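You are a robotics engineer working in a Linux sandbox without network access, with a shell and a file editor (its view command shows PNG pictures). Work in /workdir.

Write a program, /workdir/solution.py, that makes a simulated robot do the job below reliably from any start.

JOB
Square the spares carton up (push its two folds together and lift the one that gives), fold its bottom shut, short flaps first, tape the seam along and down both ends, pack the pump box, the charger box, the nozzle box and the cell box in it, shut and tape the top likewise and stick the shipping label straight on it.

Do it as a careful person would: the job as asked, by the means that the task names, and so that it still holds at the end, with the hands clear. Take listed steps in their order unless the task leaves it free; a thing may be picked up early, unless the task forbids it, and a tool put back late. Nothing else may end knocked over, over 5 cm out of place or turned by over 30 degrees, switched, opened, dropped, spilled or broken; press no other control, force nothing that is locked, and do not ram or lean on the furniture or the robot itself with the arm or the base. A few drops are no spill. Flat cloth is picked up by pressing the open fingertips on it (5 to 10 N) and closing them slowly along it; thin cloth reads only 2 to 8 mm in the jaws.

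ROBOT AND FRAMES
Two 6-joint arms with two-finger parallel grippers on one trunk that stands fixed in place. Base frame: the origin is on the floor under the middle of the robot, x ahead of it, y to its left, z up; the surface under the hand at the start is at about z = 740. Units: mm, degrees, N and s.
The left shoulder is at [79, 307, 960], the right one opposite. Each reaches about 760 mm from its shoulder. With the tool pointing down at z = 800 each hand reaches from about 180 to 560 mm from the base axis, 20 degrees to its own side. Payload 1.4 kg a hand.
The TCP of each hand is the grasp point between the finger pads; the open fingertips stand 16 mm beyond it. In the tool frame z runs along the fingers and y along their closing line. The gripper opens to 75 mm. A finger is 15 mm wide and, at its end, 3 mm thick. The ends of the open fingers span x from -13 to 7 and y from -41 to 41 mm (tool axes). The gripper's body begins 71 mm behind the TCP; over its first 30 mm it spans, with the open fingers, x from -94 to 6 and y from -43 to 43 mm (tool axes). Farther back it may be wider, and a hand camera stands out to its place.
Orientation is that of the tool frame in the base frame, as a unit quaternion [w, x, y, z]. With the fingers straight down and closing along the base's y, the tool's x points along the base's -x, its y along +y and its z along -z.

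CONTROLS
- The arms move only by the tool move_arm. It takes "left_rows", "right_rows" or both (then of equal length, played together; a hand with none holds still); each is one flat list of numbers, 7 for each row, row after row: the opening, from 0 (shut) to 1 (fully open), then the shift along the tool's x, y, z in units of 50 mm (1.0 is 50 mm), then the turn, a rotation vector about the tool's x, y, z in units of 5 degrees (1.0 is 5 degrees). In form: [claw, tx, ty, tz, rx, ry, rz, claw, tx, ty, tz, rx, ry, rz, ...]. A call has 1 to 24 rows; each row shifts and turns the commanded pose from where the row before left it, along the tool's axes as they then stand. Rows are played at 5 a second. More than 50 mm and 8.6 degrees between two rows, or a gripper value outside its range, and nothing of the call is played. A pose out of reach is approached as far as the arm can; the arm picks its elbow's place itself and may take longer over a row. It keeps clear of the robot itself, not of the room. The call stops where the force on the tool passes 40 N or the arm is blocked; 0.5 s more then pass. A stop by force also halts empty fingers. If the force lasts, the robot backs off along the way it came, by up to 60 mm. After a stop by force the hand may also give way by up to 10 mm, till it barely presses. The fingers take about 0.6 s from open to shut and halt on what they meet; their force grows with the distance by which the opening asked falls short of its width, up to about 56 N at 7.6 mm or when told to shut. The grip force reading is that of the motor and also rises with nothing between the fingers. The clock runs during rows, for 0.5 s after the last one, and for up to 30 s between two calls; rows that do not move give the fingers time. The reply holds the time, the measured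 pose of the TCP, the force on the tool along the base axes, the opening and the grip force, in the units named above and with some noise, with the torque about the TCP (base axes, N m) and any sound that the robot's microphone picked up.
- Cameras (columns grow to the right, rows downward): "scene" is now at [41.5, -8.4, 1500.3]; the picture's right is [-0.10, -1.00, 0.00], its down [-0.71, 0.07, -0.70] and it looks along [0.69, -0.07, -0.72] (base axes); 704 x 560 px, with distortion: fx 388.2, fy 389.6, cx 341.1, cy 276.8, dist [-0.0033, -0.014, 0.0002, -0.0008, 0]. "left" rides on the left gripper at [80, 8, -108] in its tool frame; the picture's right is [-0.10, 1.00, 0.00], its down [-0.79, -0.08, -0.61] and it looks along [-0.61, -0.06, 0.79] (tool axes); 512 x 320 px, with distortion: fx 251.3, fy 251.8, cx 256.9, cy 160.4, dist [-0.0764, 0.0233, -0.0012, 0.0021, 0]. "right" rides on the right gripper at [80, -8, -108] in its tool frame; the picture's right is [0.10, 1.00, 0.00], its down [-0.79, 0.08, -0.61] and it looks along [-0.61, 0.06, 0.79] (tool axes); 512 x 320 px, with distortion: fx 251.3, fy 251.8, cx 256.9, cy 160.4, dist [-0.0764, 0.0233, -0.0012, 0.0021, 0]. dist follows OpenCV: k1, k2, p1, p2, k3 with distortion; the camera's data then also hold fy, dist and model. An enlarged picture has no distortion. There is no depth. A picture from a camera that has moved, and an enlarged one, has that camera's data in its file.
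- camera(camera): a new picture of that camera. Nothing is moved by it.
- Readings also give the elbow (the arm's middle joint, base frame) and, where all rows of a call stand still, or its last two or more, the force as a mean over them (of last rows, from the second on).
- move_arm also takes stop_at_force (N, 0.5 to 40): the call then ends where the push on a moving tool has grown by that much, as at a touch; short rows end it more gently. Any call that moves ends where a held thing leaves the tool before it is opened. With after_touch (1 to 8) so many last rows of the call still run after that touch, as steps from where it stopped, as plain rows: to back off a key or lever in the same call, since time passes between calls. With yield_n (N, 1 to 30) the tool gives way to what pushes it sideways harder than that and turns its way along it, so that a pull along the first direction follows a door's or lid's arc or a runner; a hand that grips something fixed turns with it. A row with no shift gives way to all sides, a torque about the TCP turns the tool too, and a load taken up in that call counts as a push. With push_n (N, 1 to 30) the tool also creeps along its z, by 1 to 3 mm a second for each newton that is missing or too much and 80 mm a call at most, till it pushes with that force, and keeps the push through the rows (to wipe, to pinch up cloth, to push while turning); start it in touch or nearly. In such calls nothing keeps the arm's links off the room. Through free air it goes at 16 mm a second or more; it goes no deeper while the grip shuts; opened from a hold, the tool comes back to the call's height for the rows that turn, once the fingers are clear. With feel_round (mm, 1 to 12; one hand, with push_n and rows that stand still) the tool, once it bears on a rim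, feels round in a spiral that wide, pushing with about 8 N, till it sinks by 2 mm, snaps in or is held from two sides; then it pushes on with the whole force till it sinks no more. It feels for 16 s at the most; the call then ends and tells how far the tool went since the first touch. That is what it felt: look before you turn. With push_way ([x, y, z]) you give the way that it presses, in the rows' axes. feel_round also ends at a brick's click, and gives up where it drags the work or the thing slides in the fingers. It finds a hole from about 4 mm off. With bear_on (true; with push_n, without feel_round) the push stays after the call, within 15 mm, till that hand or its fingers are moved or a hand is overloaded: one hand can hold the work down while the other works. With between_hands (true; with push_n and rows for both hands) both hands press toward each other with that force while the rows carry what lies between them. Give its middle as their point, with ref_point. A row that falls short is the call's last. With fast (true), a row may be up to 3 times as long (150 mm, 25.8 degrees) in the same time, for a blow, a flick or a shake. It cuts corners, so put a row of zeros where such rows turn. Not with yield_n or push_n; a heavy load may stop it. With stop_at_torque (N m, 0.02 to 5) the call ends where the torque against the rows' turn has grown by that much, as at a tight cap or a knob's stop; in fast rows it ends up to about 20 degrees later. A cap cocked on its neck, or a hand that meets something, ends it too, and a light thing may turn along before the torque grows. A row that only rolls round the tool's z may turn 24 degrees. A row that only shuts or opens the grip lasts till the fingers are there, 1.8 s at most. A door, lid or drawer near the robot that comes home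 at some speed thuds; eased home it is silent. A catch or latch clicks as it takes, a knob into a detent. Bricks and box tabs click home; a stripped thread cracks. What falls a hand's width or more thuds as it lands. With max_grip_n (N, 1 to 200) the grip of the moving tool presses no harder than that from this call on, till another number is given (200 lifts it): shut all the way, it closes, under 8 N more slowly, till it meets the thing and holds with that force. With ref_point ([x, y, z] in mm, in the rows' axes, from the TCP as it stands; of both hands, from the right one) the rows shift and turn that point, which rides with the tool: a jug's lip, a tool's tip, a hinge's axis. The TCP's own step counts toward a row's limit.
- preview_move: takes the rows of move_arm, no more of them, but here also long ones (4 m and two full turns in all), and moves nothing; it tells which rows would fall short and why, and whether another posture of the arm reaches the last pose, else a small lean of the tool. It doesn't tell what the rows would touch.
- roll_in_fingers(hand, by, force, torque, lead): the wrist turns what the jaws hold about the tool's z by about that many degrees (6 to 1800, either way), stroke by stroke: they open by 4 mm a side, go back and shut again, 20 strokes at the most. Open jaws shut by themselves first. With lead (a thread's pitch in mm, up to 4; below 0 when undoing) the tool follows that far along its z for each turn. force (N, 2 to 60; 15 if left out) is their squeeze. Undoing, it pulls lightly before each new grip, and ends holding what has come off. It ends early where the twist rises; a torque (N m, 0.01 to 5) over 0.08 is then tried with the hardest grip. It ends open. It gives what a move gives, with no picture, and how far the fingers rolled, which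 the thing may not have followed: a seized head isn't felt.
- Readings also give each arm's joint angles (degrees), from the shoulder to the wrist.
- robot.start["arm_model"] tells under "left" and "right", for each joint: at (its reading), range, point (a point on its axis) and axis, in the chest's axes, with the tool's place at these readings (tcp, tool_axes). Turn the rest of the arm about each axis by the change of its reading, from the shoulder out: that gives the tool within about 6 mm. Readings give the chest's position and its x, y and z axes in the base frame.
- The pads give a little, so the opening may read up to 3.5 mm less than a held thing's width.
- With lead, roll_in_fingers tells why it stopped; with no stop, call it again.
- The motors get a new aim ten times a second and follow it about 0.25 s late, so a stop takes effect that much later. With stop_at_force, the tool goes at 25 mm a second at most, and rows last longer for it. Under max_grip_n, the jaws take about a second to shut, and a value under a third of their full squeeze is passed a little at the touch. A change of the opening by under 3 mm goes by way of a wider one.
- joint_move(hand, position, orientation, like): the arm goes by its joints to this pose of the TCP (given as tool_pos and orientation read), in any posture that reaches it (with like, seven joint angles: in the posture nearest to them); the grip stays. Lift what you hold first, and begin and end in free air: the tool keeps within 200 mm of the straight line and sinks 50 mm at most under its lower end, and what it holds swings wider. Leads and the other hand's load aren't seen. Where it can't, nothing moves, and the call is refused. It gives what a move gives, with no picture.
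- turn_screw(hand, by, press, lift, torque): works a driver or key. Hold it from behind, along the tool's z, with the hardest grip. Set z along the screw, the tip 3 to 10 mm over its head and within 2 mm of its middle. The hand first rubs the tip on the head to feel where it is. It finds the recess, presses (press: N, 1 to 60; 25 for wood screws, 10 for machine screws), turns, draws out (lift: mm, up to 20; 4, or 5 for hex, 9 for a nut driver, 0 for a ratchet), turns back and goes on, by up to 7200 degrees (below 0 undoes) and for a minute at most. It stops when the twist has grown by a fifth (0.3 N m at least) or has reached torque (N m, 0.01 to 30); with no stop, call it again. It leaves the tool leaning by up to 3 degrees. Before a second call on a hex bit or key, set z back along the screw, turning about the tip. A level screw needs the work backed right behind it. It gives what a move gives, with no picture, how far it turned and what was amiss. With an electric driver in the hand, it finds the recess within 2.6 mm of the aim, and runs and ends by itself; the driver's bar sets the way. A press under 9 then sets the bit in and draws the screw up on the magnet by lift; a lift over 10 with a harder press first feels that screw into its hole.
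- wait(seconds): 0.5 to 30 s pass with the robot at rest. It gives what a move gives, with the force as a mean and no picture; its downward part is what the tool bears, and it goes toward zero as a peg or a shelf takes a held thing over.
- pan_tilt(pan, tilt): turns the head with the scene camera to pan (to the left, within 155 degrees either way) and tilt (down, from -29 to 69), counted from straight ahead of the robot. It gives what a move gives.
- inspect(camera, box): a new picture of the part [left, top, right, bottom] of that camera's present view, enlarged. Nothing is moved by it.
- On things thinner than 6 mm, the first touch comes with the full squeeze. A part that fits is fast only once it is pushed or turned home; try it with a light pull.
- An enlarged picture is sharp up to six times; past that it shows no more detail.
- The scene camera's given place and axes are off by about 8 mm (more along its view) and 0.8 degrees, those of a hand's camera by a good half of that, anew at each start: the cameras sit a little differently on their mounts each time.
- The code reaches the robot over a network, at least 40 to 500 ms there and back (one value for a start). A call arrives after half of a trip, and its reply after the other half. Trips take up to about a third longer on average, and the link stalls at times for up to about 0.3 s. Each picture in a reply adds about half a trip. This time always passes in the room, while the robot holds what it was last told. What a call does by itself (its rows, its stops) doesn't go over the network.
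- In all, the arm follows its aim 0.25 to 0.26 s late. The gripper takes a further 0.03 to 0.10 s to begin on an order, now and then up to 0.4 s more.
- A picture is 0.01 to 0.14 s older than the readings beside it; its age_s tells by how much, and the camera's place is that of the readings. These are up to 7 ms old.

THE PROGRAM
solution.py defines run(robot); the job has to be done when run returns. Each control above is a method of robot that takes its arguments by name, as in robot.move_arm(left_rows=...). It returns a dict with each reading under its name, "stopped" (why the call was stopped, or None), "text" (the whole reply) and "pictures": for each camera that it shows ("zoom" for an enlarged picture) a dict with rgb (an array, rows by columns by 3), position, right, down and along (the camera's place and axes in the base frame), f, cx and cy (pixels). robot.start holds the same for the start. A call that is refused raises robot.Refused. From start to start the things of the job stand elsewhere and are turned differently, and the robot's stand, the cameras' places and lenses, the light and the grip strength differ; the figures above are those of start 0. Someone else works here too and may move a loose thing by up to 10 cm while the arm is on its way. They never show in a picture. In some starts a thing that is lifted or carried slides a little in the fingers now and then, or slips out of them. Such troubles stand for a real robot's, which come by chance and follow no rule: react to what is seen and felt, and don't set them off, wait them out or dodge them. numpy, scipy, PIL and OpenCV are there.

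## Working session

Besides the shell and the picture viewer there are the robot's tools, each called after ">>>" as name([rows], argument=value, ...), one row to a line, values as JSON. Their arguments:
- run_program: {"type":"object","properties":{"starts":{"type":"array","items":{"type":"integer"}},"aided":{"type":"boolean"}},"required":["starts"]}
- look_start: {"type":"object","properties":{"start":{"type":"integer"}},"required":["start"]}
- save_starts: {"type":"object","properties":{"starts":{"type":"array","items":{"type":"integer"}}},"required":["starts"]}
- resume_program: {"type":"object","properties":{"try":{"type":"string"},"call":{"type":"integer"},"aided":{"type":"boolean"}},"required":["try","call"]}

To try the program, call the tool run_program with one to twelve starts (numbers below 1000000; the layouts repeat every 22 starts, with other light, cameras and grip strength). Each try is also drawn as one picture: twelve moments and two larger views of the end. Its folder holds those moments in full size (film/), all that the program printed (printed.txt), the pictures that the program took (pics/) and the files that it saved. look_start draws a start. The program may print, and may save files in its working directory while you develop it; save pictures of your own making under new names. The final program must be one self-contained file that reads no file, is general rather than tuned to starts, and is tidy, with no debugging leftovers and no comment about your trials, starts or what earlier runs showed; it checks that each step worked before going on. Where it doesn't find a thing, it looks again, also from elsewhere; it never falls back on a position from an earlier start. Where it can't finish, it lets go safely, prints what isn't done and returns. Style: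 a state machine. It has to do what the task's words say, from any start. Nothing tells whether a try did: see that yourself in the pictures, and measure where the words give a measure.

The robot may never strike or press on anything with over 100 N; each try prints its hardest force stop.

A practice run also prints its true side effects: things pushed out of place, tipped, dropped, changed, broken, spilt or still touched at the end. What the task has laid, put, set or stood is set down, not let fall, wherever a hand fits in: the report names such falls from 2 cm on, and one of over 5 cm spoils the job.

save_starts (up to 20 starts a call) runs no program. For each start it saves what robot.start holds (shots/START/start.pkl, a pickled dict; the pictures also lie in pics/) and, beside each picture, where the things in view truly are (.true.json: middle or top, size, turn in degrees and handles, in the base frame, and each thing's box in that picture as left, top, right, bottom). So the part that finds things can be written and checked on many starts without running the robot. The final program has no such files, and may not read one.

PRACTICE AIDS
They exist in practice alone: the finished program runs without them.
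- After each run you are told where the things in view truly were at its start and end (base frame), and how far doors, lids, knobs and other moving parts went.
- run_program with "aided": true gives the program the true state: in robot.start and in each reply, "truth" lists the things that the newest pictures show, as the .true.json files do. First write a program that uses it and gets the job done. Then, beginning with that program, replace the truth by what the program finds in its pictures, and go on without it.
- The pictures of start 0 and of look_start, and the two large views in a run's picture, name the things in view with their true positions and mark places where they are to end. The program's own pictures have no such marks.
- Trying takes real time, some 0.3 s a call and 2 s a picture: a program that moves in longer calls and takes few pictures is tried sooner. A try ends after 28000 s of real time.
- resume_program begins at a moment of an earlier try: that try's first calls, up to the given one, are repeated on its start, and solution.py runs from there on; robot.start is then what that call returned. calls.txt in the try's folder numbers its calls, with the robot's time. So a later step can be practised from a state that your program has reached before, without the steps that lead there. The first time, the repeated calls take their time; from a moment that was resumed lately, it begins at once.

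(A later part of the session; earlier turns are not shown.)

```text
truly, at the start (base frame, mm): spares carton middle [366.0, -72.0, 742.0], turned -78.0 degrees; pump box middle [389.0, 134.0, 757.0], turned 94.0 degrees; spares carton inside top [322.0, -82.0, 828.0], turned -78.0 degrees; charger box middle [487.0, 114.0, 757.0], turned -169.0 degrees; nozzle box middle [482.0, 202.0, 754.0], turned 139.0 degrees; cell box middle [303.0, 222.0, 751.0], turned 156.0 degrees; shipping label middle [683.0, 115.0, 815.0], turned -83.0 degrees; spares carton front bottom flap middle [274.0, -92.0, 742.0], turned to 0.0 degrees (shut 90.0, open 0.0); spares carton left bottom flap middle [271.0, -57.0, 749.0], turned to 0.0 degrees (shut 90.0, open 0.0); spares carton left wall middle [358.0, -38.0, 749.0], turned to 2.0 degrees (shut 90.0, open 0.0); spares carton back bottom flap middle [310.0, -258.0, 752.0], turned to 0.0 degrees (shut 90.0, open 0.0); spares carton back wall middle [402.0, -238.0, 752.0], turned to 178.0 degrees (shut 90.0, open 0.0); spares carton left top flap middle [446.0, -19.0, 749.0], turned to 0.0 degrees (shut 90.0, open 0.0); spares carton front top flap middle [458.0, -53.0, 742.0], turned to 0.0 degrees (shut 90.0, open 0.0); spares carton back top flap middle [494.0, -219.0, 752.0], turned to 0.0 degrees (shut 90.0, open 0.0); folded teal t-shirt middle [307.0, 446.0, 769.0], turned -89.0 degrees
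truly, at the end (base frame, mm): spares carton middle [463.0, -106.0, 792.0], turned -60.0 degrees; pump box middle [444.0, -116.0, 764.0], turned 119.0 degrees; spares carton inside top [388.0, -150.0, 748.0], turned -60.0 degrees; charger box middle [339.0, -179.0, 764.0], turned 120.0 degrees; nozzle box middle [393.0, -147.0, 757.0], turned 121.0 degrees; cell box middle [394.0, -146.0, 782.0], turned 121.0 degrees; shipping label middle [424.0, -133.0, 845.0], turned -150.0 degrees; folded teal t-shirt middle [307.0, 446.0, 769.0], turned -89.0 degrees; folded teal t-shirt middle [315.0, 437.0, 749.0], turned -91.0 degrees
truly, parts that move: spares carton front bottom flap turns from 90 (shut) to 0 (open) degrees: 0 at the start, 0 to 90.4 on the way, 90 at the end; spares carton left bottom flap turns from 90 (shut) to 0 (open) degrees: 0 at the start, 0 to 159.9 on the way, 89.7 at the end; spares carton left wall turns from 90 (shut) to 0 (open) degrees: 2 at the start, 2 to 135 on the way, 89.3 at the end; spares carton back bottom flap turns from 90 (shut) to 0 (open) degrees: 0 at the start, 0 to 90.4 on the way, 90 at the end; spares carton back wall turns from 90 (shut) to 0 (open) degrees: 178 at the start, 45 to 178 on the way, 90.7 at the end; spares carton left top flap turns from 90 (shut) to 0 (open) degrees: 0 at the start, 0 to 156.2 on the way, 93.1 at the end; spares carton front top flap turns from 90 (shut) to 0 (open) degrees: 0 at the start, -1.9 to 90.4 on the way, 90.4 at the end; spares carton back top flap turns from 90 (shut) to 0 (open) degrees: 0 at the start, -0.9 to 90.5 on the way, 89.9 at the end
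2329 The job is done.

start 333: the program ran to its end; ended at 2068 s after 1089 calls; force stops 0; side effects: none; picture: runs/104_start333/film.png
truly, at the start (base frame, mm): spares carton middle [475.0, -200.0, 742.0], turned -90.0 degrees; pump box middle [365.0, 12.0, 757.0], turned -88.0 degrees; spares carton inside top [430.0, -200.0, 828.0], turned -90.0 degrees; charger box middle [609.0, 28.0, 757.0], turned 12.0 degrees; nozzle box middle [499.0, 85.0, 754.0], turned 136.0 degrees; cell box middle [581.0, 108.0, 751.0], turned 103.0 degrees; shipping label middle [715.0, 10.0, 815.0], turned -90.0 degrees; folded teal t-shirt middle [357.0, 346.0, 769.0], turned -89.0 degrees; spares carton front bottom flap middle [381.0, -200.0, 742.0], turned to 0.0 degrees (shut 90.0, open 0.0); spares carton left bottom flap middle [385.0, -165.0, 749.0], turned to 0.0 degrees (shut 90.0, open 0.0); folded teal t-shirt middle [365.0, 337.0, 749.0], turned -91.0 degrees; spares carton back bottom flap middle [381.0, -370.0, 752.0], turned to 0.0 degrees (shut 90.0, open 0.0); spares carton left wall middle [475.0, -165.0, 749.0], turned to 2.0 degrees (shut 90.0, open 0.0); spares carton back wall middle [475.0, -370.0, 752.0], turned to 178.0 degrees (shut 90.0, open 0.0); spares carton front top flap middle [569.0, -200.0, 742.0], turned to 0.0 degrees (shut 90.0, open 0.0); spares carton left top flap middle [565.0, -165.0, 749.0], turned to 0.0 degrees (shut 90.0, open 0.0)
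truly, at the end (base frame, mm): spares carton middle [503.0, -100.0, 792.0], turned -54.0 degrees; pump box middle [487.0, -112.0, 764.0], turned 126.0 degrees; charger box middle [386.0, -185.0, 764.0], turned -55.0 degrees; nozzle box middle [439.0, -146.0, 757.0], turned 126.0 degrees; cell box middle [440.0, -150.0, 782.0], turned -55.0 degrees; shipping label middle [471.0, -130.0, 845.0], turned -144.0 degrees; folded teal t-shirt middle [357.0, 346.0, 769.0], turned -89.0 degrees; folded teal t-shirt middle [365.0, 337.0, 749.0], turned -91.0 degrees
truly, parts that move: spares carton front bottom flap turns from 90 (shut) to 0 (open) degrees: 0 at the start, 0 to 90.4 on the way, 90 at the end; spares carton left bottom flap turns from 90 (shut) to 0 (open) degrees: 0 at the start, 0 to 153.3 on the way, 89.7 at the end; spares carton back bottom flap turns from 90 (shut) to 0 (open) degrees: 0 at the start, 0 to 90.5 on the way, 89.9 at the end; spares carton left wall turns from 90 (shut) to 0 (open) degrees: 2 at the start, 2 to 135 on the way, 89.6 at the end; spares carton back wall turns from 90 (shut) to 0 (open) degrees: 178 at the start, 45 to 178 on the way, 90.4 at the end; spares carton front top flap turns from 90 (shut) to 0 (open) degrees: 0 at the start, 0 to 90.4 on the way, 90.3 at the end; spares carton left top flap turns from 90 (shut) to 0 (open) degrees: 0 at the start, 0 to 157 on the way, 92.7 at the end; spares carton back top flap turns from 90 (shut) to 0 (open) degrees: 0 at the start, -2.2 to 90.4 on the way, 89.9 at the end
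324 raise_walls: the pump is in the way
1439 pack: the cell is no longer where it was
2066 The job is done.

start 336: the program ran to its end; ended at 2234 s after 1069 calls; force stops 0; side effects: none; picture: runs/104_start336/film.png
truly, at the start (base frame, mm): spares carton middle [518.0, -122.0, 742.0], turned -94.0 degrees; pump box middle [439.0, 80.0, 757.0], turned 39.0 degrees; spares carton inside top [474.0, -120.0, 828.0], turned -94.0 degrees; charger box middle [633.0, 194.0, 757.0], turned -26.0 degrees; nozzle box middle [587.0, 93.0, 754.0], turned 65.0 degrees; cell box middle [483.0, 203.0, 751.0], turned 35.0 degrees; shipping label middle [745.0, 181.0, 815.0], turned -97.0 degrees; spares carton back bottom flap middle [414.0, -286.0, 752.0], turned to 0.0 degrees (shut 90.0, open 0.0); spares carton front bottom flap middle [425.0, -116.0, 742.0], turned to 0.0 degrees (shut 90.0, open 0.0); spares carton left bottom flap middle [431.0, -82.0, 749.0], turned to 0.0 degrees (shut 90.0, open 0.0); spares carton back wall middle [508.0, -292.0, 752.0], turned to 178.0 degrees (shut 90.0, open 0.0); spares carton left wall middle [521.0, -87.0, 749.0], turned to 2.0 degrees (shut 90.0, open 0.0); folded teal t-shirt middle [407.0, 446.0, 769.0], turned -89.0 degrees; spares carton back top flap middle [601.0, -298.0, 752.0], turned to 0.0 degrees (shut 90.0, open 0.0); spares carton front top flap middle [612.0, -128.0, 742.0], turned to 0.0 degrees (shut 90.0, open 0.0); folded teal t-shirt middle [415.0, 437.0, 749.0], turned -91.0 degrees
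truly, at the end (base frame, mm): spares carton middle [502.0, -99.0, 792.0], turned -51.0 degrees; pump box middle [484.0, -110.0, 764.0], turned -51.0 degrees; spares carton inside top [435.0, -154.0, 748.0], turned -51.0 degrees; charger box middle [392.0, -192.0, 764.0], turned -49.0 degrees; nozzle box middle [441.0, -150.0, 757.0], turned -50.0 degrees; cell box middle [440.0, -151.0, 782.0], turned -51.0 degrees; shipping label middle [471.0, -132.0, 845.0], turned -141.0 degrees; folded teal t-shirt middle [407.0, 446.0, 769.0], turned -89.0 degrees; folded teal t-shirt middle [415.0, 437.0, 749.0], turned -91.0 degrees
truly, parts that move: spares carton back bottom flap turns from 90 (shut) to 0 (open) degrees: 0 at the start, -1.2 to 90.4 on the way, 90 at the end; spares carton front bottom flap turns from 90 (shut) to 0 (open) degrees: 0 at the start, -1.5 to 90.3 on the way, 90 at the end; spares carton left bottom flap turns from 90 (shut) to 0 (open) degrees: 0 at the start, 0 to 151.9 on the way, 89.7 at the end; spares carton back wall turns from 90 (shut) to 0 (open) degrees: 178 at the start, 45 to 178 on the way, 91.3 at the end; spares carton left wall turns from 90 (shut) to 0 (open) degrees: 2 at the start, 2 to 135 on the way, 88.7 at the end; spares carton back top flap turns from 90 (shut) to 0 (open) degrees: 0 at the start, -0.8 to 90.4 on the way, 89.9 at the end; spares carton front top flap turns from 90 (shut) to 0 (open) degrees: 0 at the start, -1.5 to 90.3 on the way, 90.3 at the end; spares carton left top flap turns from 90 (shut) to 0 (open) degrees: 0 at the start, 0 to 154 on the way, 91.4 at the end
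311 pop_open: the gun is in the way
2231 The job is done.

start 337: the program ran to its end; ended at 2171 s after 1046 calls; force stops 0; side effects: none; picture: runs/104_start337/film.png
truly, at the start (base frame, mm): spares carton middle [485.0, -156.0, 742.0], turned -90.0 degrees; pump box middle [362.0, 126.0, 757.0], turned -85.0 degrees; spares carton inside top [440.0, -156.0, 828.0], turned -90.0 degrees; charger box middle [546.0, 121.0, 757.0], turned 160.0 degrees; nozzle box middle [429.0, 11.0, 754.0], turned 168.0 degrees; cell box middle [443.0, 107.0, 751.0], turned 118.0 degrees; shipping label middle [703.0, 136.0, 815.0], turned -119.0 degrees; folded teal t-shirt middle [357.0, 396.0, 769.0], turned -89.0 degrees; spares carton left bottom flap middle [395.0, -121.0, 749.0], turned to 0.0 degrees (shut 90.0, open 0.0); spares carton front bottom flap middle [391.0, -156.0, 742.0], turned to 0.0 degrees (shut 90.0, open 0.0); folded teal t-shirt middle [365.0, 387.0, 749.0], turned -91.0 degrees; spares carton back bottom flap middle [391.0, -326.0, 752.0], turned to 0.0 degrees (shut 90.0, open 0.0); spares carton left wall middle [485.0, -121.0, 749.0], turned to 2.0 degrees (shut 90.0, open 0.0); spares carton back wall middle [485.0, -326.0, 752.0], turned to 178.0 degrees (shut 90.0, open 0.0); spares carton left top flap middle [575.0, -121.0, 749.0], turned to 0.0 degrees (shut 90.0, open 0.0); spares carton front top flap middle [579.0, -156.0, 742.0], turned to 0.0 degrees (shut 90.0, open 0.0)
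truly, at the end (base frame, mm): spares carton middle [476.0, -141.0, 792.0], turned -56.0 degrees; pump box middle [459.0, -155.0, 764.0], turned -57.0 degrees; charger box middle [359.0, -223.0, 764.0], turned 125.0 degrees; nozzle box middle [412.0, -187.0, 757.0], turned 126.0 degrees; cell box middle [411.0, -188.0, 782.0], turned 125.0 degrees; shipping label middle [442.0, -167.0, 845.0], turned -147.0 degrees; folded teal t-shirt middle [357.0, 396.0, 769.0], turned -89.0 degrees; folded teal t-shirt middle [365.0, 387.0, 749.0], turned -91.0 degrees
truly, parts that move: spares carton left bottom flap turns from 90 (shut) to 0 (open) degrees: 0 at the start, 0 to 151.6 on the way, 89.7 at the end; spares carton front bottom flap turns from 90 (shut) to 0 (open) degrees: 0 at the start, -2.4 to 90.3 on the way, 89.9 at the end; spares carton back bottom flap turns from 90 (shut) to 0 (open) degrees: 0 at the start, -2.4 to 90.3 on the way, 89.9 at the end; spares carton left wall turns from 90 (shut) to 0 (open) degrees: 2 at the start, 2 to 135 on the way, 88.1 at the end; spares carton back wall turns from 90 (shut) to 0 (open) degrees: 178 at the start, 45 to 178 on the way, 91.9 at the end; spares carton left top flap turns from 90 (shut) to 0 (open) degrees: 0 at the start, 0 to 154.5 on the way, 91 at the end; spares carton front top flap turns from 90 (shut) to 0 (open) degrees: 0 at the start, 0 to 90.3 on the way, 90.3 at the end; spares carton back top flap turns from 90 (shut) to 0 (open) degrees: 0 at the start, -2.2 to 90.3 on the way, 89.9 at the end
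2169 The job is done.

start 340: the program ran to its end; ended at 2133 s after 1097 calls; force stops 0; side effects: none; picture: runs/104_start340/film.png
truly, at the start (base frame, mm): spares carton middle [482.0, -132.0, 742.0], turned -89.0 degrees; pump box middle [433.0, 227.0, 757.0], turned -172.0 degrees; spares carton inside top [437.0, -133.0, 828.0], turned -89.0 degrees; charger box middle [617.0, 149.0, 757.0], turned 107.0 degrees; nozzle box middle [447.0, 84.0, 754.0], turned -84.0 degrees; cell box middle [374.0, 46.0, 751.0], turned -9.0 degrees; shipping label middle [708.0, 193.0, 815.0], turned -88.0 degrees; spares carton left bottom flap middle [391.0, -98.0, 749.0], turned to 0.0 degrees (shut 90.0, open 0.0); spares carton front bottom flap middle [388.0, -134.0, 742.0], turned to 0.0 degrees (shut 90.0, open 0.0); spares carton left wall middle [481.0, -97.0, 749.0], turned to 2.0 degrees (shut 90.0, open 0.0); spares carton back bottom flap middle [390.0, -304.0, 752.0], turned to 0.0 degrees (shut 90.0, open 0.0); spares carton back wall middle [484.0, -302.0, 752.0], turned to 178.0 degrees (shut 90.0, open 0.0); spares carton left top flap middle [571.0, -96.0, 749.0], turned to 0.0 degrees (shut 90.0, open 0.0); spares carton front top flap middle [575.0, -131.0, 742.0], turned to 0.0 degrees (shut 90.0, open 0.0); folded teal t-shirt middle [357.0, 446.0, 769.0], turned -89.0 degrees; spares carton back top flap middle [578.0, -301.0, 752.0], turned to 0.0 degrees (shut 90.0, open 0.0)
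truly, at the end (base frame, mm): spares carton middle [495.0, -101.0, 792.0], turned -54.0 degrees; pump box middle [478.0, -113.0, 764.0], turned -55.0 degrees; spares carton inside top [424.0, -151.0, 748.0], turned -54.0 degrees; charger box middle [375.0, -184.0, 764.0], turned 124.0 degrees; nozzle box middle [429.0, -148.0, 757.0], turned -54.0 degrees; cell box middle [428.0, -149.0, 782.0], turned -56.0 degrees; shipping label middle [460.0, -130.0, 845.0], turned -144.0 degrees; folded teal t-shirt middle [357.0, 446.0, 769.0], turned -89.0 degrees; folded teal t-shirt middle [365.0, 437.0, 749.0], turned -91.0 degrees
truly, parts that move: spares carton left bottom flap turns from 90 (shut) to 0 (open) degrees: 0 at the start, 0 to 154 on the way, 89.7 at the end; spares carton front bottom flap turns from 90 (shut) to 0 (open) degrees: 0 at the start, 0 to 90.3 on the way, 90 at the end; spares carton left wall turns from 90 (shut) to 0 (open) degrees: 2 at the start, 2 to 135 on the way, 90.4 at the end; spares carton back bottom flap turns from 90 (shut) to 0 (open) degrees: 0 at the start, 0 to 90.3 on the way, 90 at the end; spares carton back wall turns from 90 (shut) to 0 (open) degrees: 178 at the start, 45 to 178 on the way, 89.6 at the end; spares carton left top flap turns from 90 (shut) to 0 (open) degrees: 0 at the start, 0 to 154.9 on the way, 92.7 at the end; spares carton front top flap turns from 90 (shut) to 0 (open) degrees: 0 at the start, 0 to 90.4 on the way, 90.4 at the end; spares carton back top flap turns from 90 (shut) to 0 (open) degrees: 0 at the start, -1.9 to 90.4 on the way, 90 at the end
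1025 stand: the nozzle is in the way
1173 pack: something is in the way inside the carton
2131 The job is done.

start 341: the program ran to its end; ended at 2521 s after 1077 calls; force stops 0; side effects: none; picture: runs/104_start341/film.png
truly, at the start (base frame, mm): spares carton middle [446.0, -67.0, 742.0], turned -93.0 degrees; pump box middle [380.0, 151.0, 757.0], turned -86.0 degrees; spares carton inside top [402.0, -65.0, 828.0], turned -93.0 degrees; charger box middle [372.0, 266.0, 757.0], turned 177.0 degrees; nozzle box middle [568.0, 101.0, 754.0], turned 37.0 degrees; cell box middle [487.0, 194.0, 751.0], turned -74.0 degrees; shipping label middle [677.0, 198.0, 815.0], turned -91.0 degrees; spares carton front bottom flap middle [353.0, -62.0, 742.0], turned to 0.0 degrees (shut 90.0, open 0.0); spares carton left bottom flap middle [359.0, -27.0, 749.0], turned to 0.0 degrees (shut 90.0, open 0.0); spares carton left wall middle [448.0, -32.0, 749.0], turned to 2.0 degrees (shut 90.0, open 0.0); spares carton back bottom flap middle [343.0, -232.0, 752.0], turned to 0.0 degrees (shut 90.0, open 0.0); spares carton back wall middle [437.0, -237.0, 752.0], turned to 178.0 degrees (shut 90.0, open 0.0); spares carton left top flap middle [538.0, -37.0, 749.0], turned to 0.0 degrees (shut 90.0, open 0.0); spares carton front top flap middle [540.0, -73.0, 742.0], turned to 0.0 degrees (shut 90.0, open 0.0); spares carton back top flap middle [531.0, -242.0, 752.0], turned to 0.0 degrees (shut 90.0, open 0.0); folded teal t-shirt middle [357.0, 496.0, 769.0], turned -89.0 degrees
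truly, at the end (base frame, mm): spares carton middle [506.0, -98.0, 792.0], turned -54.0 degrees; pump box middle [485.0, -105.0, 764.0], turned -55.0 degrees; spares carton inside top [436.0, -149.0, 748.0], turned -54.0 degrees; charger box middle [383.0, -177.0, 763.0], turned 125.0 degrees; nozzle box middle [436.0, -143.0, 759.0], turned -56.0 degrees; cell box middle [437.0, -145.0, 784.0], turned -55.0 degrees; shipping label middle [475.0, -134.0, 845.0], turned -144.0 degrees; folded teal t-shirt middle [357.0, 496.0, 769.0], turned -89.0 degrees; folded teal t-shirt middle [365.0, 487.0, 749.0], turned -91.0 degrees
truly, parts that move: spares carton front bottom flap turns from 90 (shut) to 0 (open) degrees: 0 at the start, 0 to 90.3 on the way, 90 at the end; spares carton left bottom flap turns from 90 (shut) to 0 (open) degrees: 0 at the start, 0 to 158.5 on the way, 89.7 at the end; spares carton left wall turns from 90 (shut) to 0 (open) degrees: 2 at the start, 2 to 135 on the way, 91 at the end; spares carton back bottom flap turns from 90 (shut) to 0 (open) degrees: 0 at the start, 0 to 90.3 on the way, 90 at the end; spares carton back wall turns from 90 (shut) to 0 (open) degrees: 178 at the start, 45 to 178 on the way, 89 at the end; spares carton left top flap turns from 90 (shut) to 0 (open) degrees: 0 at the start, 0 to 153.7 on the way, 92.2 at the end; spares carton front top flap turns from 90 (shut) to 0 (open) degrees: 0 at the start, 0 to 90.5 on the way, 90.4 at the end; spares carton back top flap turns from 90 (shut) to 0 (open) degrees: 0 at the start, -1.7 to 90.4 on the way, 89.8 at the end
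1398 pack: the pump is not between the fingers
2517 The job is done.
```

```bash
cd /workdir; tail -3 /tmp/mem.txt; sort -k5 -n /tmp/mem.txt | awk '{print $1,$4,$9,$14}' | sort -k2 -n | tail -2; grep -n "== pack" runs/104_start334/log.txt | head -20; awk '/== stand/{n++} n>=2' runs/104_start334/log.txt | head -60 | cut -c1-250
```

```text
14:20:29 Mem: 3984 424 3530 13 307 3559 0.04 0.09 0.33 1/127 19613 25072 python3.13 16900 process_api 16172 python3.13
14:21:29 Mem: 3984 425 3536 13 293 3559 0.01 0.07 0.31 2/127 19622 25072 python3.13 16900 process_api 16172 python3.13
14:22:29 Mem: 3984 412 3545 13 300 3571 0.00 0.05 0.28 2/128 19757 25072 python3.13 15576 process_api 5048 bash
13:49:28 1838 1.54 182436
13:52:28 1854 0.97 182740
80:== pack 1450   see carton [ 352.6 -180.9] yaw -8.4 l 0 r 0 f 0 n 0 err [ 16  -1 -11   0   0  -1   0]
89:== pack 1607   see carton [ 366.7 -178.7] yaw -11.9 l 0 r 0 f 0 n 0 err [ 17  -3 -12   0   0   1   0]
91:== pack 1646   see carton [ 366.3 -178.7] yaw -12.0 l 0 r 0 f 0 n 0 err [ 17  -3 -12   0   0   1   0]
95:== pack 1750   see carton [ 381.5 -179.5] yaw -15.3 l 0 r 0 f 0 n 0 err [ 16  -4 -11   0   0   1   0]
98:== pack 1808   see carton [ 381.2 -179.5] yaw -15.2 l 0 r 0 f 0 n 0 err [ 16  -4 -11   0   0   1   0]
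101:== pack 1881   see carton [ 380.7 -180. ] yaw -14.9 l 0 r 0 f 0 n 0 err [ 15  -4 -11   0   0   1   0]
103:== pack 1936   see carton [ 383.3 -179.9] yaw -14.4 l 0 r 0 f 0 n 0 err [ 18  -4 -10   0   0   1   0]
106:== pack 1990   see carton [ 378.9 -179.4] yaw -14.9 l 0 r 0 f 0 n 0 err [ 13  -3 -11   0   0   1   0]
109:== pack 2063   see carton [ 378.8 -179.8] yaw -14.5 l 0 r 0 f 0 n 0 err [ 13  -4 -11   0   0   1   0]
112:== pack 2137   see carton [ 377.5 -179.1] yaw -14.4 l 0 r 0 f 0 n 0 err [ 12  -3 -10   0   0   1   0]
115:== pack 2211   see carton [ 378.8 -179.4] yaw -14.8 l 0 r 0 f 0 n 0 err [ 13  -3 -11   0   0   1   0]
== stand 1388   see tube [ 328.3 -180.8] yaw -0.2 ang 90.0 err [-2 -1  0  0]
  plan carry l 1.11 (-72,16)-(-111,22) r 0.40 (76,20)-(80,22)
== pack 1450   see carton [ 352.6 -180.9] yaw -8.4 l 0 r 0 f 0 n 0 err [ 16  -1 -11   0   0  -1   0]
pum(-2 -1 -1)   plan in r 1.18 (-8,77)-(-8,77)
== centre_pump 1507   see carton [ 349.8 -181.6] yaw -7.9 l 0 r 0 f 0 n 0 err [ 13  -2 -11   0   0  -1   0]
  packed pum(-4 -1 -1)
  plan in r 1.27 (-7,75)-(-7,75)
== centre_pump 1558   see carton [ 352.6 -180.9] yaw -8.5 l 0 r 0 f 0 n 0 err [ 15  -3 -11   0   0   1   0]
  packed pum(-4 -1 -1)
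== make_room 1558   see carton [ 351.4 -180.4] yaw -8.5 l 0 r 0 f 0 n 0 err [ 14  -2 -11   0   0   1   0]
  plan in r 1.42 (-8,88)-(-8,88)
== pack 1607   see carton [ 366.7 -178.7] yaw -11.9 l 0 r 0 f 0 n 0 err [ 17  -3 -12   0   0   1   0]
cha(-3 -2 0)   plan ferry l 0.09 (154,89)-(108,89)
== pack 1646   see carton [ 366.3 -178.7] yaw -12.0 l 0 r 0 f 0 n 0 err [ 17  -3 -12   0   0   1   0]
cha(-3 -1 -0)   plan in r 1.46 (-11,88)-(-11,88)
== make_room 1705   see carton [ 367.  -178.8] yaw -12.1 l 0 r 0 f 0 n 0 err [ 17  -3 -12   0   0   2   0]
  plan in r 1.28 (-12,76)-(-12,76)
== pack 1750   see carton [ 381.5 -179.5] yaw -15.3 l 0 r 0 f 0 n 0 err [ 16  -4 -11   0   0   1   0]
noz(-4 -2 -1)   plan in r 1.18 (-15,79)-(-15,79)
pack: something is in the way inside the carton
== pack 1808   see carton [ 381.2 -179.5] yaw -15.2 l 0 r 0 f 0 n 0 err [ 16  -4 -11   0   0   1   0]
noz(-3 -2 -1)   plan in r 1.18 (-15,79)-(-15,79)
pack: something is in the way inside the carton
== pack 1881   see carton [ 380.7 -180. ] yaw -14.9 l 0 r 0 f 0 n 0 err [ 15  -4 -11   0   0   1   0]
noz(-3 -2 -0)   plan ferry l 0.07 (-91,89)-(-34,89)
== pack 1936   see carton [ 383.3 -179.9] yaw -14.4 l 0 r 0 f 0 n 0 err [ 18  -4 -10   0   0   1   0]
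noz(-2 -1 -0)   plan in r 1.18 (-14,79)-(-14,79)
pack: something is in the way inside the carton
== pack 1990   see carton [ 378.9 -179.4] yaw -14.9 l 0 r 0 f 0 n 0 err [ 13  -3 -11   0   0   1   0]
noz(-3 -2 -0)   plan in r 1.17 (-14,79)-(-14,79)
pack: something is in the way inside the carton
== pack 2063   see carton [ 378.8 -179.8] yaw -14.5 l 0 r 0 f 0 n 0 err [ 13  -4 -11   0   0   1   0]
noz(-3 -1 -1)   plan in r 1.17 (-14,79)-(-14,79)
pack: something is in the way inside the carton
== pack 2137   see carton [ 377.5 -179.1] yaw -14.4 l 0 r 0 f 0 n 0 err [ 12  -3 -10   0   0   1   0]
noz(-3 -1 -1)   plan in r 1.17 (-14,79)-(-14,79)
pack: something is in the way inside the carton
== pack 2211   see carton [ 378.8 -179.4] yaw -14.8 l 0 r 0 f 0 n 0 err [ 13  -3 -11   0   0   1   0]
noz(-2 -1 -0)   plan in r 1.17 (-14,79)-(-14,79)
pack: something is in the way inside the carton
HALT
```

```bash
cd /workdir && awk '/== tape/{n++} n>=1' runs/104_start338/log.txt | grep -v "roll " | sed -n 1,6p | cut -c1-250;  echo ...; awk '/== fold_long 1[89]/{n++} n>=1' runs/104_start338/log.txt | head -50 | cut -c1-250
```

```text
== fetch_gun 830 red[552 -662 10] == fetch_gun 861 red(1 4 1) == tape 874   see carton [ 410.9 -271.4] yaw 30.0 l 93 r 97 f 54 n 51 err [ 1 -2  0 -3  6  1  0]
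  gun seen-model roller [-3.7 -2.3 -0.9] rot [-0.4  0.5 -0.1] true-seen [-2.1  4.1  5.4]
  plan tape l 0.18 (-60,47)-(-60,47)
  plan tape l 0.75 (-96,39)-(-96,39)
== put_gun_down 987 == check_tape 1019   see carton [ 409.1 -274.2] yaw 30.0 l 93 r 97 f 92 n 94 err [ 2 -3  0 -3  5  1  3]
  tape [41.7 41.5 42.2 40.8 53.8]
...
== fold_long 1814   see carton [ 409.7 -276.9] yaw 27.2 l 92 r 92 f -1 n 2 err [-1 -3  0 -1  1 -2  2]
  plan fold_pair l 0.59 (-88,8)-(-54,39) r 0.07 (27,36)-(21,58)
== fold_long 1878   see carton [ 410.8 -275.6] yaw 26.6 l 92 r 92 f 53 n 48 err [ 0 -2  0 -1  1  0  0]
== fetch_gun 1878 red(2 4 2) == tape 1891   see carton [ 410.7 -275.6] yaw 26.7 l 92 r 92 f 53 n 48 err [ 0 -2  0 -1  1  0  0]
  gun seen-model roller [-2.9 -0.9  0. ] rot [-0.3  0.7 -1.5] true-seen [-1.2  2.8  4. ]
  plan tape l 0.04 (-61,47)-(-61,47)
    roll -160 -50 -25 0 0 | -0 -158 -47 | F [ 0.7  0.  -0.5] sh 0 0 0 | ao 0 -1 -2  [488.0, -234.0, 792.0] y-6
    roll -160 -50 -25 0 0 | 0 -160 -47 | F [ 0.8  0.1 -0.6] sh 0 0 0 | ao 0 -1 -3  [488.0, -234.0, 792.0] y-6
    roll -132 -50 -25 5 0 | 0 -132 -48 | F [ 0.1  5.2 -1.3] sh 0 0 0 | ao 0 -1 -4 rip [488.0, -234.0, 792.0] y-6
    roll -132 -50 -25 5 0 | 0 -132 -49 | F [ 0.   5.2 -1.4] sh 0 0 0 | ao -0 -1 -4  [488.0, -234.0, 792.0] y-6
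    roll -132 -33 -25 5 0 | 0 -132 -37 | F [-1.1  5.  -0.4] sh 0 0 0 | ao -0 -1 -2 rip [488.0, -234.0, 792.0] y-6
    roll -132 -16 -25 5 0 | -0 -131 -20 | F [-0.9  4.8  0.1] sh 0 0 0 | ao -0 -1 -0 rip [488.0, -234.0, 792.0] y-6
    roll -140 -6 -25 0 0 | 0 -141 -2 | F [ 1.3  0.1 -0.6] sh 0 0 0 | ao -0 -1 -2  [488.0, -234.0, 792.0] y-6
    roll -140 21 -22 0 0 | 2 -141 19 | F [-1.2 -0.1 -0.3] sh 0 0 0 | ao -1 -0 -1  [488.0, -234.0, 792.0] y-6
    roll -108 23 -8 0 0 | 2 -112 24 | F [-0.2 -0.  -0.5] sh 0 0 0 | ao -2 2 -2  [488.0, -234.0, 792.0] y-6
    roll -108 11 0 0 -5 | 0 -106 13 | F [ 0.2 -0.2 -6.3] sh 0 0 1 | ao -2 1 -2 rip [488.0, -234.0, 792.0] y-6
    roll -108 11 0 0 -8 | -1 -107 12 | F [ 0.3 -0.1 -8.2] sh 0 0 1 | ao -1 0 -2  [488.0, -234.0, 792.0] y-6
    roll -80 11 0 0 -8 | 2 -97 12 | F [-0.8  0.7 -6.9] sh 0 0 1 | ao -2 6 -2 rip [488.0, -234.0, 792.0] y-6
    roll -50 11 0 0 -8 | 1 -60 12 | F [-0.6  0.6 -6.9] sh 0 0 1 | ao -2 12 -2 rip [488.0, -234.0, 792.0] y-6
  plan tape l 0.86 (-113,21)-(-113,21)
  !! stop 1960.8 stopped in row 19 (left hand): the arm was blocked (hand on something outsi [0.2, -0.3, 0.4] [-0.7, 0.5, -0.2]
  !! stop 1966.5 stopped in row 15 (left hand): the arm was blocked (hand on something outsi [1.0, -0.8, -0.3] [0.3, -0.2, 0.0]
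tape: stopped in row 15 (left hand): the arm was blocked (hand on something outside); the commanded pose is now the measured one
== put_gun_down 1988 == check_tape 2001   see carton [ 411.6 -277.2] yaw 26.3 l 92 r 92 f 92 n 90 err [ 1 -4 -1 -1  0  2  0]
  tape [41.6 11.4 -1.5 -1.4  0.1]
the seam is not taped all along
== fold_long 2001   see carton [ 411.6 -276.8] yaw 26.6 l 92 r 92 f 92 n 91 err [ 1 -3  0 -1  0  2  1]
== fetch_gun 2001 red(1 4 2) == tape 2017   see carton [ 411.6 -277. ] yaw 26.4 l 92 r 92 f 93 n 91 err [ 1 -4 -1 -1  0  2  1]
  gun seen-model roller [ 9.9 -0.8  0.3] rot [-0.3 -3.3 -0. ] true-seen [-1.6  2.   3.4]
  plan tape l 0.04 (-62,47)-(-62,47)
    roll -160 -50 -25 0 0 | 0 -159 -46 | F [ 0.8  0.3 -0.7] sh 0 0 0 | ao -0 -0 -2  [488.0, -234.0, 792.0] y-6
    roll -160 -50 -25 0 0 | 0 -159 -47 | F [ 1.1  0.3 -0.9] sh 0 0 0 | ao -0 -1 -4  [488.0, -234.0, 792.0] y-6
    roll -132 -50 -25 5 0 | 1 -130 -49 | F [-0.6  5.1 -0.9] sh 0 2 0 | ao -1 -1 -4 rip [488.0, -234.0, 792.0] y-6
    roll -132 -50 -25 5 0 | 1 -130 -49 | F [-0.6  5.3 -1.1] sh 0 2 0 | ao -1 -1 -5  [488.0, -234.0, 792.0] y-6
    roll -132 -33 -25 5 0 | -0 -130 -37 | F [-1.1  4.9 -0. ] sh 0 2 0 | ao -1 -1 -3 rip [488.0, -234.0, 792.0] y-6
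    roll -132 -16 -25 5 0 | -0 -130 -19 | F [-1.3  4.8  0.3] sh 0 2 0 | ao -1 -1 -1 rip [488.0, -234.0, 792.0] y-6
    roll -140 -6 -25 0 0 | -1 -138 -2 | F [ 0.6  0.2 -0.8] sh 0 2 0 | ao -1 -1 -3  [488.0, -234.0, 792.0] y-6
    roll -140 21 -22 0 0 | 0 -138 19 | F [-0.5 -0.2 -0.2] sh 0 2 0 | ao -1 -1 -2  [488.0, -234.0, 792.0] y-6
    roll -108 23 -8 0 0 | 1 -108 23 | F [-0.6 -0.1 -0.3] sh 0 2 0 | ao -2 -0 -2  [488.0, -234.0, 792.0] y-6
    roll -108 11 0 0 -5 | -3 -103 7 | F [ 0.1 -0.1 -4.8] sh 0 2 -3 | ao -0 -2 -2 rip [488.0, -234.0, 792.0] y-6
    roll -108 11 0 0 -8 | -4 -104 6 | F [ 1.4 -0.1 -8.6] sh 0 2 -5 | ao 2 -3 -2  [488.0, -234.0, 792.0] y-6
    roll -80 11 0 0 -8 | 4 -98 6 | F [ 0.   0.7 -7.3] sh 0 2 -5 | ao 0 3 -2 rip [488.0, -234.0, 792.0] y-6
    roll -50 11 0 0 -8 | 4 -63 6 | F [-0.7  0.8 -6.6] sh 0 2 -5 | ao -2 9 -2 rip [488.0, -234.0, 792.0] y-6
  plan tape l 1.07 (-113,21)-(-113,21)
  !! stop 2086.5 stopped in row 19 (left hand): the arm was blocked (hand on something outsi [0.6, -0.4, 0.1] [0.3, -0.4, -0.4]
  !! stop 2092.3 stopped in row 15 (left hand): the arm was blocked (hand on something outsi [1.5, -1.0, -0.9] [-0.3, 0.7, -0.3]
tape: stopped in row 15 (left hand): the arm was blocked (hand on something outside); the commanded pose is now the measured one
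== put_gun_down 2114 == check_tape 2127   see carton [ 411.5 -277.4] yaw 26.6 l 92 r 92 f 92 n 91 err [ 1 -4  0 -1  0  2  1]
  tape [41.2 11.  -1.7 -1.4 -0.2]
the seam is not taped all along
```

```bash
cd /workdir && awk '/== tape/{n++} n>=1' runs/104_start349/log.txt | sed -n 1,38p | cut -c1-200;  echo ...; awk '/== tape/{n++} n>=2' runs/104_start349/log.txt | head -60 | cut -c1-200
```

```text
== fetch_gun 902 red(-15 -1 1) == fetch_gun 934 red(-15 0 2) == tape 949   see carton [ 381.6 -201. ] yaw 35.0 l 92 r 93 f 51 n 53 err [-15   0  -1  -1   2  -2   1]
  !! stop 961.1 stopped in row 8 (right hand): the arm was blocked; the commanded pose is n [0.1, -0.9, 1.0] [0.3, -0.5, -2.4]
  gun seen-model roller [-3.3  7.5 -0.9] rot [1.8 1.  0.5] true-seen [10.5 -4.  -1.4]
  plan tape l 0.03 (-54,54)-(-54,54)
    roll -160 -50 -25 0 0 | 0 -158 -47 | F [ 0.5  0.  -0.2] sh 0 0 0 | ao -0 -1 -1  [325.0, -252.0, 876.0] y-5
    roll -160 -50 -25 0 0 | 0 -159 -48 | F [ 0.4  0.1 -0.3] sh 0 0 0 | ao -0 -1 -2  [325.0, -252.0, 876.0] y-5
    roll -132 -50 -25 5 0 | -2 -127 -48 | F [ 0.7  5.1 -1.1] sh 0 4 0 | ao 1 -1 -3 rip [325.0, -252.0, 876.0] y-5
    roll -132 -50 -25 5 0 | 0 -128 -50 | F [ 0.4  5.3 -1.1] sh 0 4 0 | ao 1 -1 -3  [325.0, -252.0, 876.0] y-5
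    roll -132 -33 -25 5 0 | -2 -128 -38 | F [0.8 5.  0.1] sh 0 4 0 | ao 2 -1 -1 rip [325.0, -252.0, 876.0] y-5
    roll -132 -16 -25 5 0 | 1 -128 -19 | F [-0.6  4.7  0.7] sh 0 4 0 | ao 1 -1 1  [325.0, -252.0, 876.0] y-5
    roll -140 -6 -25 0 0 | 2 -136 -3 | F [-1.1  0.  -0.5] sh 0 4 0 | ao 0 -1 -0 rip [325.0, -252.0, 876.0] y-5
    roll -140 21 -22 0 0 | -1 -135 20 | F [-0.1 -0.2 -0.1] sh 0 4 0 | ao 1 -2 -0  [325.0, -252.0, 876.0] y-5
    roll -108 23 -8 0 0 | 2 -105 24 | F [-0.9 -0.2 -0.4] sh 0 4 0 | ao -0 -1 -1  [325.0, -252.0, 876.0] y-5
    roll -108 11 0 0 -5 | -1 -103 12 | F [ 1.  -0.1 -5.8] sh 0 4 0 | ao 0 -1 -1 rip [325.0, -253.0, 876.0] y-5
    roll -108 11 0 0 -8 | -0 -106 10 | F [ 0.1  0.1 -7.4] sh 0 4 -0 | ao 0 -0 -1  [325.0, -253.0, 876.0] y-5
    roll -80 11 0 0 -8 | 2 -91 11 | F [ 0.   0.8 -7.2] sh 0 4 -0 | ao -0 6 -1 rip [325.0, -253.0, 876.0] y-5
    roll -50 11 0 0 -8 | 2 -56 11 | F [-0.5  0.8 -6.6] sh 0 4 -0 | ao -1 11 -1 rip [325.0, -253.0, 876.0] y-5
  plan tape l 0.55 (-107,33)-(-107,33)
    roll -15 11 0 0 -8 | 1 -13 11 | F [-0.4  0.6 -7. ] sh 0 4 0 | ao -2 12 -1 rip [323.0, -254.0, 876.0] y-5
    roll 20 11 5 0 -8 | -1 27 11 | F [-0.1  0.5 -7.2] sh 0 4 -0 | ao -1 10 -1 rip [323.0, -254.0, 876.0] y-5
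    roll 55 11 15 0 -8 | -0 64 11 | F [-0.7  0.5 -7. ] sh 0 4 -0 | ao -1 8 -1 rip [323.0, -254.0, 876.0] y-5
    roll 85 11 29 0 -8 | -1 96 11 | F [-0.6  0.3 -7.2] sh 0 4 -0 | ao -1 4 -1 rip, rip [323.0, -254.0, 876.0] y-5
    roll 105 11 41 0 -7 | -2 112 11 | F [ 1.3 -0.6 -7.7] sh 0 4 -0 | ao 0 3 -1 rip [323.0, -254.0, 876.0] y-5
    roll 110 17 45 0 0 | -2 113 17 | F [ 0.2  0.2 -0.2] sh 0 4 -0 | ao 1 4 -1  [323.0, -254.0, 876.0] y-5
    roll 143 15 50 0 0 | -2 146 14 | F [1.  0.1 0.2] sh 0 4 -0 | ao 2 4 -1  [323.0, -254.0, 876.0] y-5
    roll 144 -19 53 0 0 | -0 149 -16 | F [1.7 0.2 0.7] sh 0 4 -0 | ao 2 4 -2  [323.0, -254.0, 876.0] y-5
    roll 128 -19 53 -5 0 | -5 134 -20 | F [ 5.5 -7.   0.2] sh 0 6 -0 | ao 5 4 -1 rip [324.0, -253.0, 876.0] y-5
    roll 128 -19 53 -5 0 | -2 134 -20 | F [ 3.6 -6.2  0.4] sh 0 6 -0 | ao 6 4 -1  [324.0, -253.0, 876.0] y-5
    roll 128 -34 53 -5 0 | 1 135 -30 | F [ 2.5 -6.1 -0.7] sh 0 6 -0 | ao 5 4 -3  [324.0, -253.0, 876.0] y-5
    roll 128 -50 53 -5 0 | 1 135 -48 | F [ 2.4 -5.9 -0.4] sh 0 7 -0 | ao 5 4 -4  [324.0, -253.0, 876.0] y-5
    roll 129 -50 45 -4 0 | 1 135 -51 | F [ 1.7 -4.6 -1.4] sh 0 6 -0 | ao 4 4 -4  [324.0, -253.0, 876.0] y-5
    roll 131 -50 35 -3 0 | 3 136 -51 | F [-0.3 -2.6 -1. ] sh 0 6 -0 | ao 2 4 -3 snap [325.0, -253.0, 876.0] y-5
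    roll 134 -50 25 -2 0 | 7 140 -46 | F [-0.9 -1.3 -1.5] sh 0 6 -0 | ao -1 4 -6  [325.0, -253.0, 876.0] y-5
    roll 150 -44 30 0 0 | -3 156 -50 | F [ 0.9 -0.1 -0.3] sh 0 6 -0 | ao 1 4 -2  [325.0, -253.0, 876.0] y-5
    roll 170 0 30 0 0 | -1 175 -3 | F [-0.2  0.4  0.2] sh 0 6 -0 | ao 1 4 -1  [325.0, -253.0, 876.0] y-5
  !! stop 1066.9 stopped in row 13 (right hand): the arm was blocked; the commanded pose is  [0.1, -0.6, 0.7] [-0.6, -1.0, -3.4]
    roll 160 60 20 0 0 | 2 168 58 | F [-0.9  0.6  0.4] sh 0 6 -0 | ao 0 3 -1  [325.0, -253.0, 876.0] y-5
== put_gun_down 1074   !! stop 1097.0 stopped in row 24 (right hand): the arm was blocked; the commanded pose is  [0.2, -0.8, -0.7] [0.4, 0.4, -2.9]
...
== fetch_gun 1940 red(-15 1 2) == tape 1962   see carton [ 372.8 -200.8] yaw 36.8 l 93 r 95 f 52 n 53 err [-16   1  -1   0   2  -1   0]
  !! stop 1973.7 stopped in row 12 (right hand): the arm was blocked; the commanded pose is  [0.2, -0.1, 0.0] [-0.1, 0.6, -1.6]
  gun seen-model roller [ 7.5  6.4 -3. ] rot [ 1.4 -1.6 -0.1] true-seen [11.6 -5.   0.3]
  plan tape l 0.03 (-53,54)-(-53,54)
    roll -160 -50 -25 0 0 | -0 -158 -48 | F [ 0.2 -0.2  0. ] sh 0 0 0 | ao 0 -1 -1  [457.0, -148.0, 792.0] y-5
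    roll -160 -50 -25 0 0 | 1 -159 -49 | F [ 0.1 -0.1 -0.2] sh 0 0 0 | ao -0 -2 -1  [457.0, -148.0, 792.0] y-5
    roll -132 -50 -25 5 0 | -1 -127 -48 | F [ 0.6  4.7 -0.4] sh 0 4 0 | ao 0 -2 -3 rip [457.0, -148.0, 792.0] y-5
    roll -132 -50 -25 5 0 | -1 -126 -50 | F [ 0.8  5.1 -0.7] sh 0 5 0 | ao 1 -2 -3  [457.0, -148.0, 792.0] y-5
    roll -132 -33 -25 5 0 | 1 -126 -38 | F [-2.   4.7  0.6] sh 0 5 0 | ao 0 -2 -0 rip [457.0, -148.0, 792.0] y-5
    roll -132 -16 -25 5 0 | 1 -127 -18 | F [-1.6  4.8  0.6] sh 0 5 0 | ao -0 -2 1 rip [457.0, -148.0, 792.0] y-5
    roll -140 -6 -25 0 0 | 0 -136 -3 | F [ 0.2  0.2 -0.6] sh 0 5 0 | ao -1 -1 -1  [457.0, -148.0, 792.0] y-5
    roll -140 21 -22 0 0 | 0 -134 20 | F [-0.9 -0.3  0.2] sh 0 5 0 | ao -1 -1 -0  [457.0, -148.0, 792.0] y-5
    roll -108 23 -8 0 0 | 1 -104 24 | F [-0.1 -0.1 -0.2] sh 0 5 0 | ao -1 -0 -1  [457.0, -148.0, 792.0] y-5
    roll -108 11 0 0 -5 | -3 -101 10 | F [ 0.8 -0.2 -5.8] sh 0 5 -0 | ao 0 -1 -1 rip [457.0, -148.0, 792.0] y-5
    roll -108 11 0 0 -8 | -2 -102 9 | F [ 0.7 -0.  -8. ] sh 0 5 -2 | ao 1 -1 -1  [457.0, -148.0, 792.0] y-5
    roll -80 11 0 0 -8 | 3 -92 10 | F [ 0.4  0.8 -7.1] sh 0 5 -2 | ao -0 5 -1 rip [457.0, -148.0, 792.0] y-5
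    roll -50 11 0 0 -8 | 2 -57 10 | F [ 0.8  0.9 -7.4] sh 0 5 -1 | ao -1 11 -1 rip [457.0, -148.0, 792.0] y-5
  plan tape l 0.47 (-114,52)-(-114,52)
    roll -15 11 0 0 -8 | 3 -14 10 | F [-0.1  0.9 -6.9] sh 0 5 -1 | ao -2 13 -1 rip [457.0, -148.0, 792.0] y-5
    roll 20 11 5 0 -8 | -0 30 10 | F [-0.4  0.7 -6.8] sh 0 5 -1 | ao -2 11 -1 rip [457.0, -148.0, 792.0] y-5
    roll 55 11 15 0 -8 | -2 67 9 | F [-0.6  0.5 -6.9] sh 0 5 -1 | ao -1 8 -1 rip [457.0, -148.0, 792.0] y-5
    roll 85 11 29 0 -8 | -0 97 9 | F [-0.7  0.3 -6.6] sh 0 5 -1 | ao -1 4 -1 rip [457.0, -148.0, 792.0] y-5
    roll 105 11 41 0 -7 | -1 113 10 | F [-0.6  0.5 -6.6] sh 0 5 -1 | ao -1 3 -1 rip [457.0, -148.0, 792.0] y-5
    roll 110 17 45 0 0 | -5 110 15 | F [0.7 0.7 0.7] sh 0 5 -1 | ao 2 6 -1  [457.0, -148.0, 792.0] y-5
    roll 143 15 50 0 0 | -1 148 17 | F [ 2.6 -0.3 -0.3] sh 0 5 -1 | ao 2 6 -2  [457.0, -148.0, 792.0] y-5
  !! right hand out of reach, approached as far as the arm can: row 6 (row 6: the arm would meet the robot's body; short by 8.0 mm and 1.0 degrees)
  !! right hand out of reach, approached as far as the arm can: row 1 (row 1: the arm would meet the robot's body; short by 3.0 mm and 0.0 degrees)
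    roll 144 -19 53 0 0 | -4 145 -10 | F [10.8 -2.5 -0.4] sh 0 5 -1 | ao 4 9 -7  [457.0, -148.0, 792.0] y-5
    roll 128 -19 53 -5 0 | -28 75 16 | F [5.4 1.8 2.1] sh 0 5 -1 | ao 10 9 -13 snap [457.0, -148.0, 792.0] y-5
tape: the gun is held up
  !! right hand out of reach, approached as far as the arm can: row 3 (row 3: the arm would meet the robot's body; short by 8.0 mm and 1.0 degrees)
  !! right hand out of reach, approached as far as the arm can: row 1 (row 1: the arm would meet the robot's body; short by 6.0 mm and 2.0 degrees)
== put_gun_down 2098 == check_tape 2112   see carton [ 373.5 -201.8] yaw 36.4 l 93 r 95 f 91 n 91 err [-15   0  -2   0   2   0   1]
  tape [41.5 40.4 38.5 37.3  0.4]
the seam is not taped all along
== fold_long 2112   see carton [ 373.5 -201.6] yaw 36.6 l 93 r 95 f 90 n 91 err [-15   0  -1   0   2  -1   0]
== fetch_gun 2112 red(-15 1 2) == tape 2139   see carton [ 373.4 -201.8] yaw 36.5 l 93 r 95 f 90 n 91 err [-15   0  -1   0   2  -1   0]
  !! stop 2149.5 stopped in row 5 (right hand): the arm was blocked; the commanded pose is n [-0.7, 1.0, 0.6] [0.3, 0.0, -2.1]
  !! stop 2153.2 stopped in row 2 (right hand): the arm was blocked; the commanded pose is n [-0.3, -0.8, -0.3] [0.7, -0.3, -0.8]
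  gun seen-model roller [19.5 22.5 -0.5] rot [3.6 0.3 0.2] true-seen [ 19.1 -17.4 -19.2]
  plan tape l 0.03 (-53,54)-(-53,54)
    roll -160 -50 -25 0 0 | 0 -159 -50 | F [-0.2  0.1  0.1] sh 0 0 0 | ao -0 -0 -0  [457.0, -148.0, 792.0] y-5
    roll -160 -50 -25 0 0 | 1 -159 -50 | F [-0.6 -0.   0.3] sh 0 0 0 | ao -0 -1 0  [457.0, -148.0, 792.0] y-5
    roll -132 -50 -25 5 0 | -2 -119 -45 | F [ 0.1  4.3 -0.1] sh 0 10 0 | ao 1 -1 -2 rip [457.0, -148.0, 792.0] y-5
    roll -132 -50 -25 5 0 | 0 -119 -49 | F [-0.4  5.1 -0.8] sh 0 13 0 | ao 0 -1 -3  [457.0, -148.0, 792.0] y-5
    roll -132 -33 -25 5 0 | -0 -118 -38 | F [-1.7  4.8  0.8] sh 0 13 0 | ao 1 -1 0 rip [457.0, -148.0, 792.0] y-5
    roll -132 -16 -25 5 0 | 0 -118 -19 | F [-2.1  4.8  0.7] sh 0 13 0 | ao 0 -1 1 snap, rip [457.0, -148.0, 792.0] y-5
    roll -140 -6 -25 0 0 | 1 -127 -2 | F [ 0.5  0.1 -0.5] sh 0 13 0 | ao 0 -1 -1  [457.0, -148.0, 792.0] y-5
    roll -140 21 -22 0 0 | 1 -125 20 | F [-1.  -0.4  0.2] sh 0 13 0 | ao -0 -2 -0  [457.0, -148.0, 792.0] y-5
    roll -108 23 -8 0 0 | 5 -114 26 | F [-0.8  0.8 -0.5] sh 0 13 0 | ao -3 4 -2  [457.0, -148.0, 792.0] y-5
    roll -108 11 0 0 -5 | -15 -113 -6 | F [ 0.2  1.6 -0.5] sh 0 13 -14 | ao 3 10 -2  [457.0, -148.0, 792.0] y-5
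    roll -108 11 0 0 -8 | -18 -112 -28 | F [ 1.3  2.4 -2. ] sh 0 13 -14 | ao 9 16 -2  [457.0, -148.0, 792.0] y-5
    roll -80 11 0 0 -8 | -13 -109 -27 | F [0.2 4.7 0.1] sh 0 13 -14 | ao 15 22 -2  [457.0, -148.0, 792.0] y-5
tape: the gun is held up
  !! stop 2217.5 stopped in row 8 (right hand): the arm was blocked; the commanded pose is n [0.1, -0.4, 0.8] [0.0, 0.3, -2.9]
== put_gun_down 2227 == check_tape 2242   see carton [ 364.9 -191.5] yaw 33.9 l 93 r 95 f 90 n 91 err [-15  -1  -1   0   2  -1   1]
  tape [41.4 39.6 38.1 37.1  1.1]
the seam is not taped all along
== fold_long 2242   see carton [ 365.  -191.9] yaw 33.8 l 93 r 95 f 90 n 92 err [-15  -1  -1   0   2   0   2]
== fetch_gun 2242 red(-15 1 1) == tape 2268   see carton [ 365.1 -191.9] yaw 33.8 l 93 r 95 f 98 n 91 err [-15  -1  -1   0   2   7   0]
```

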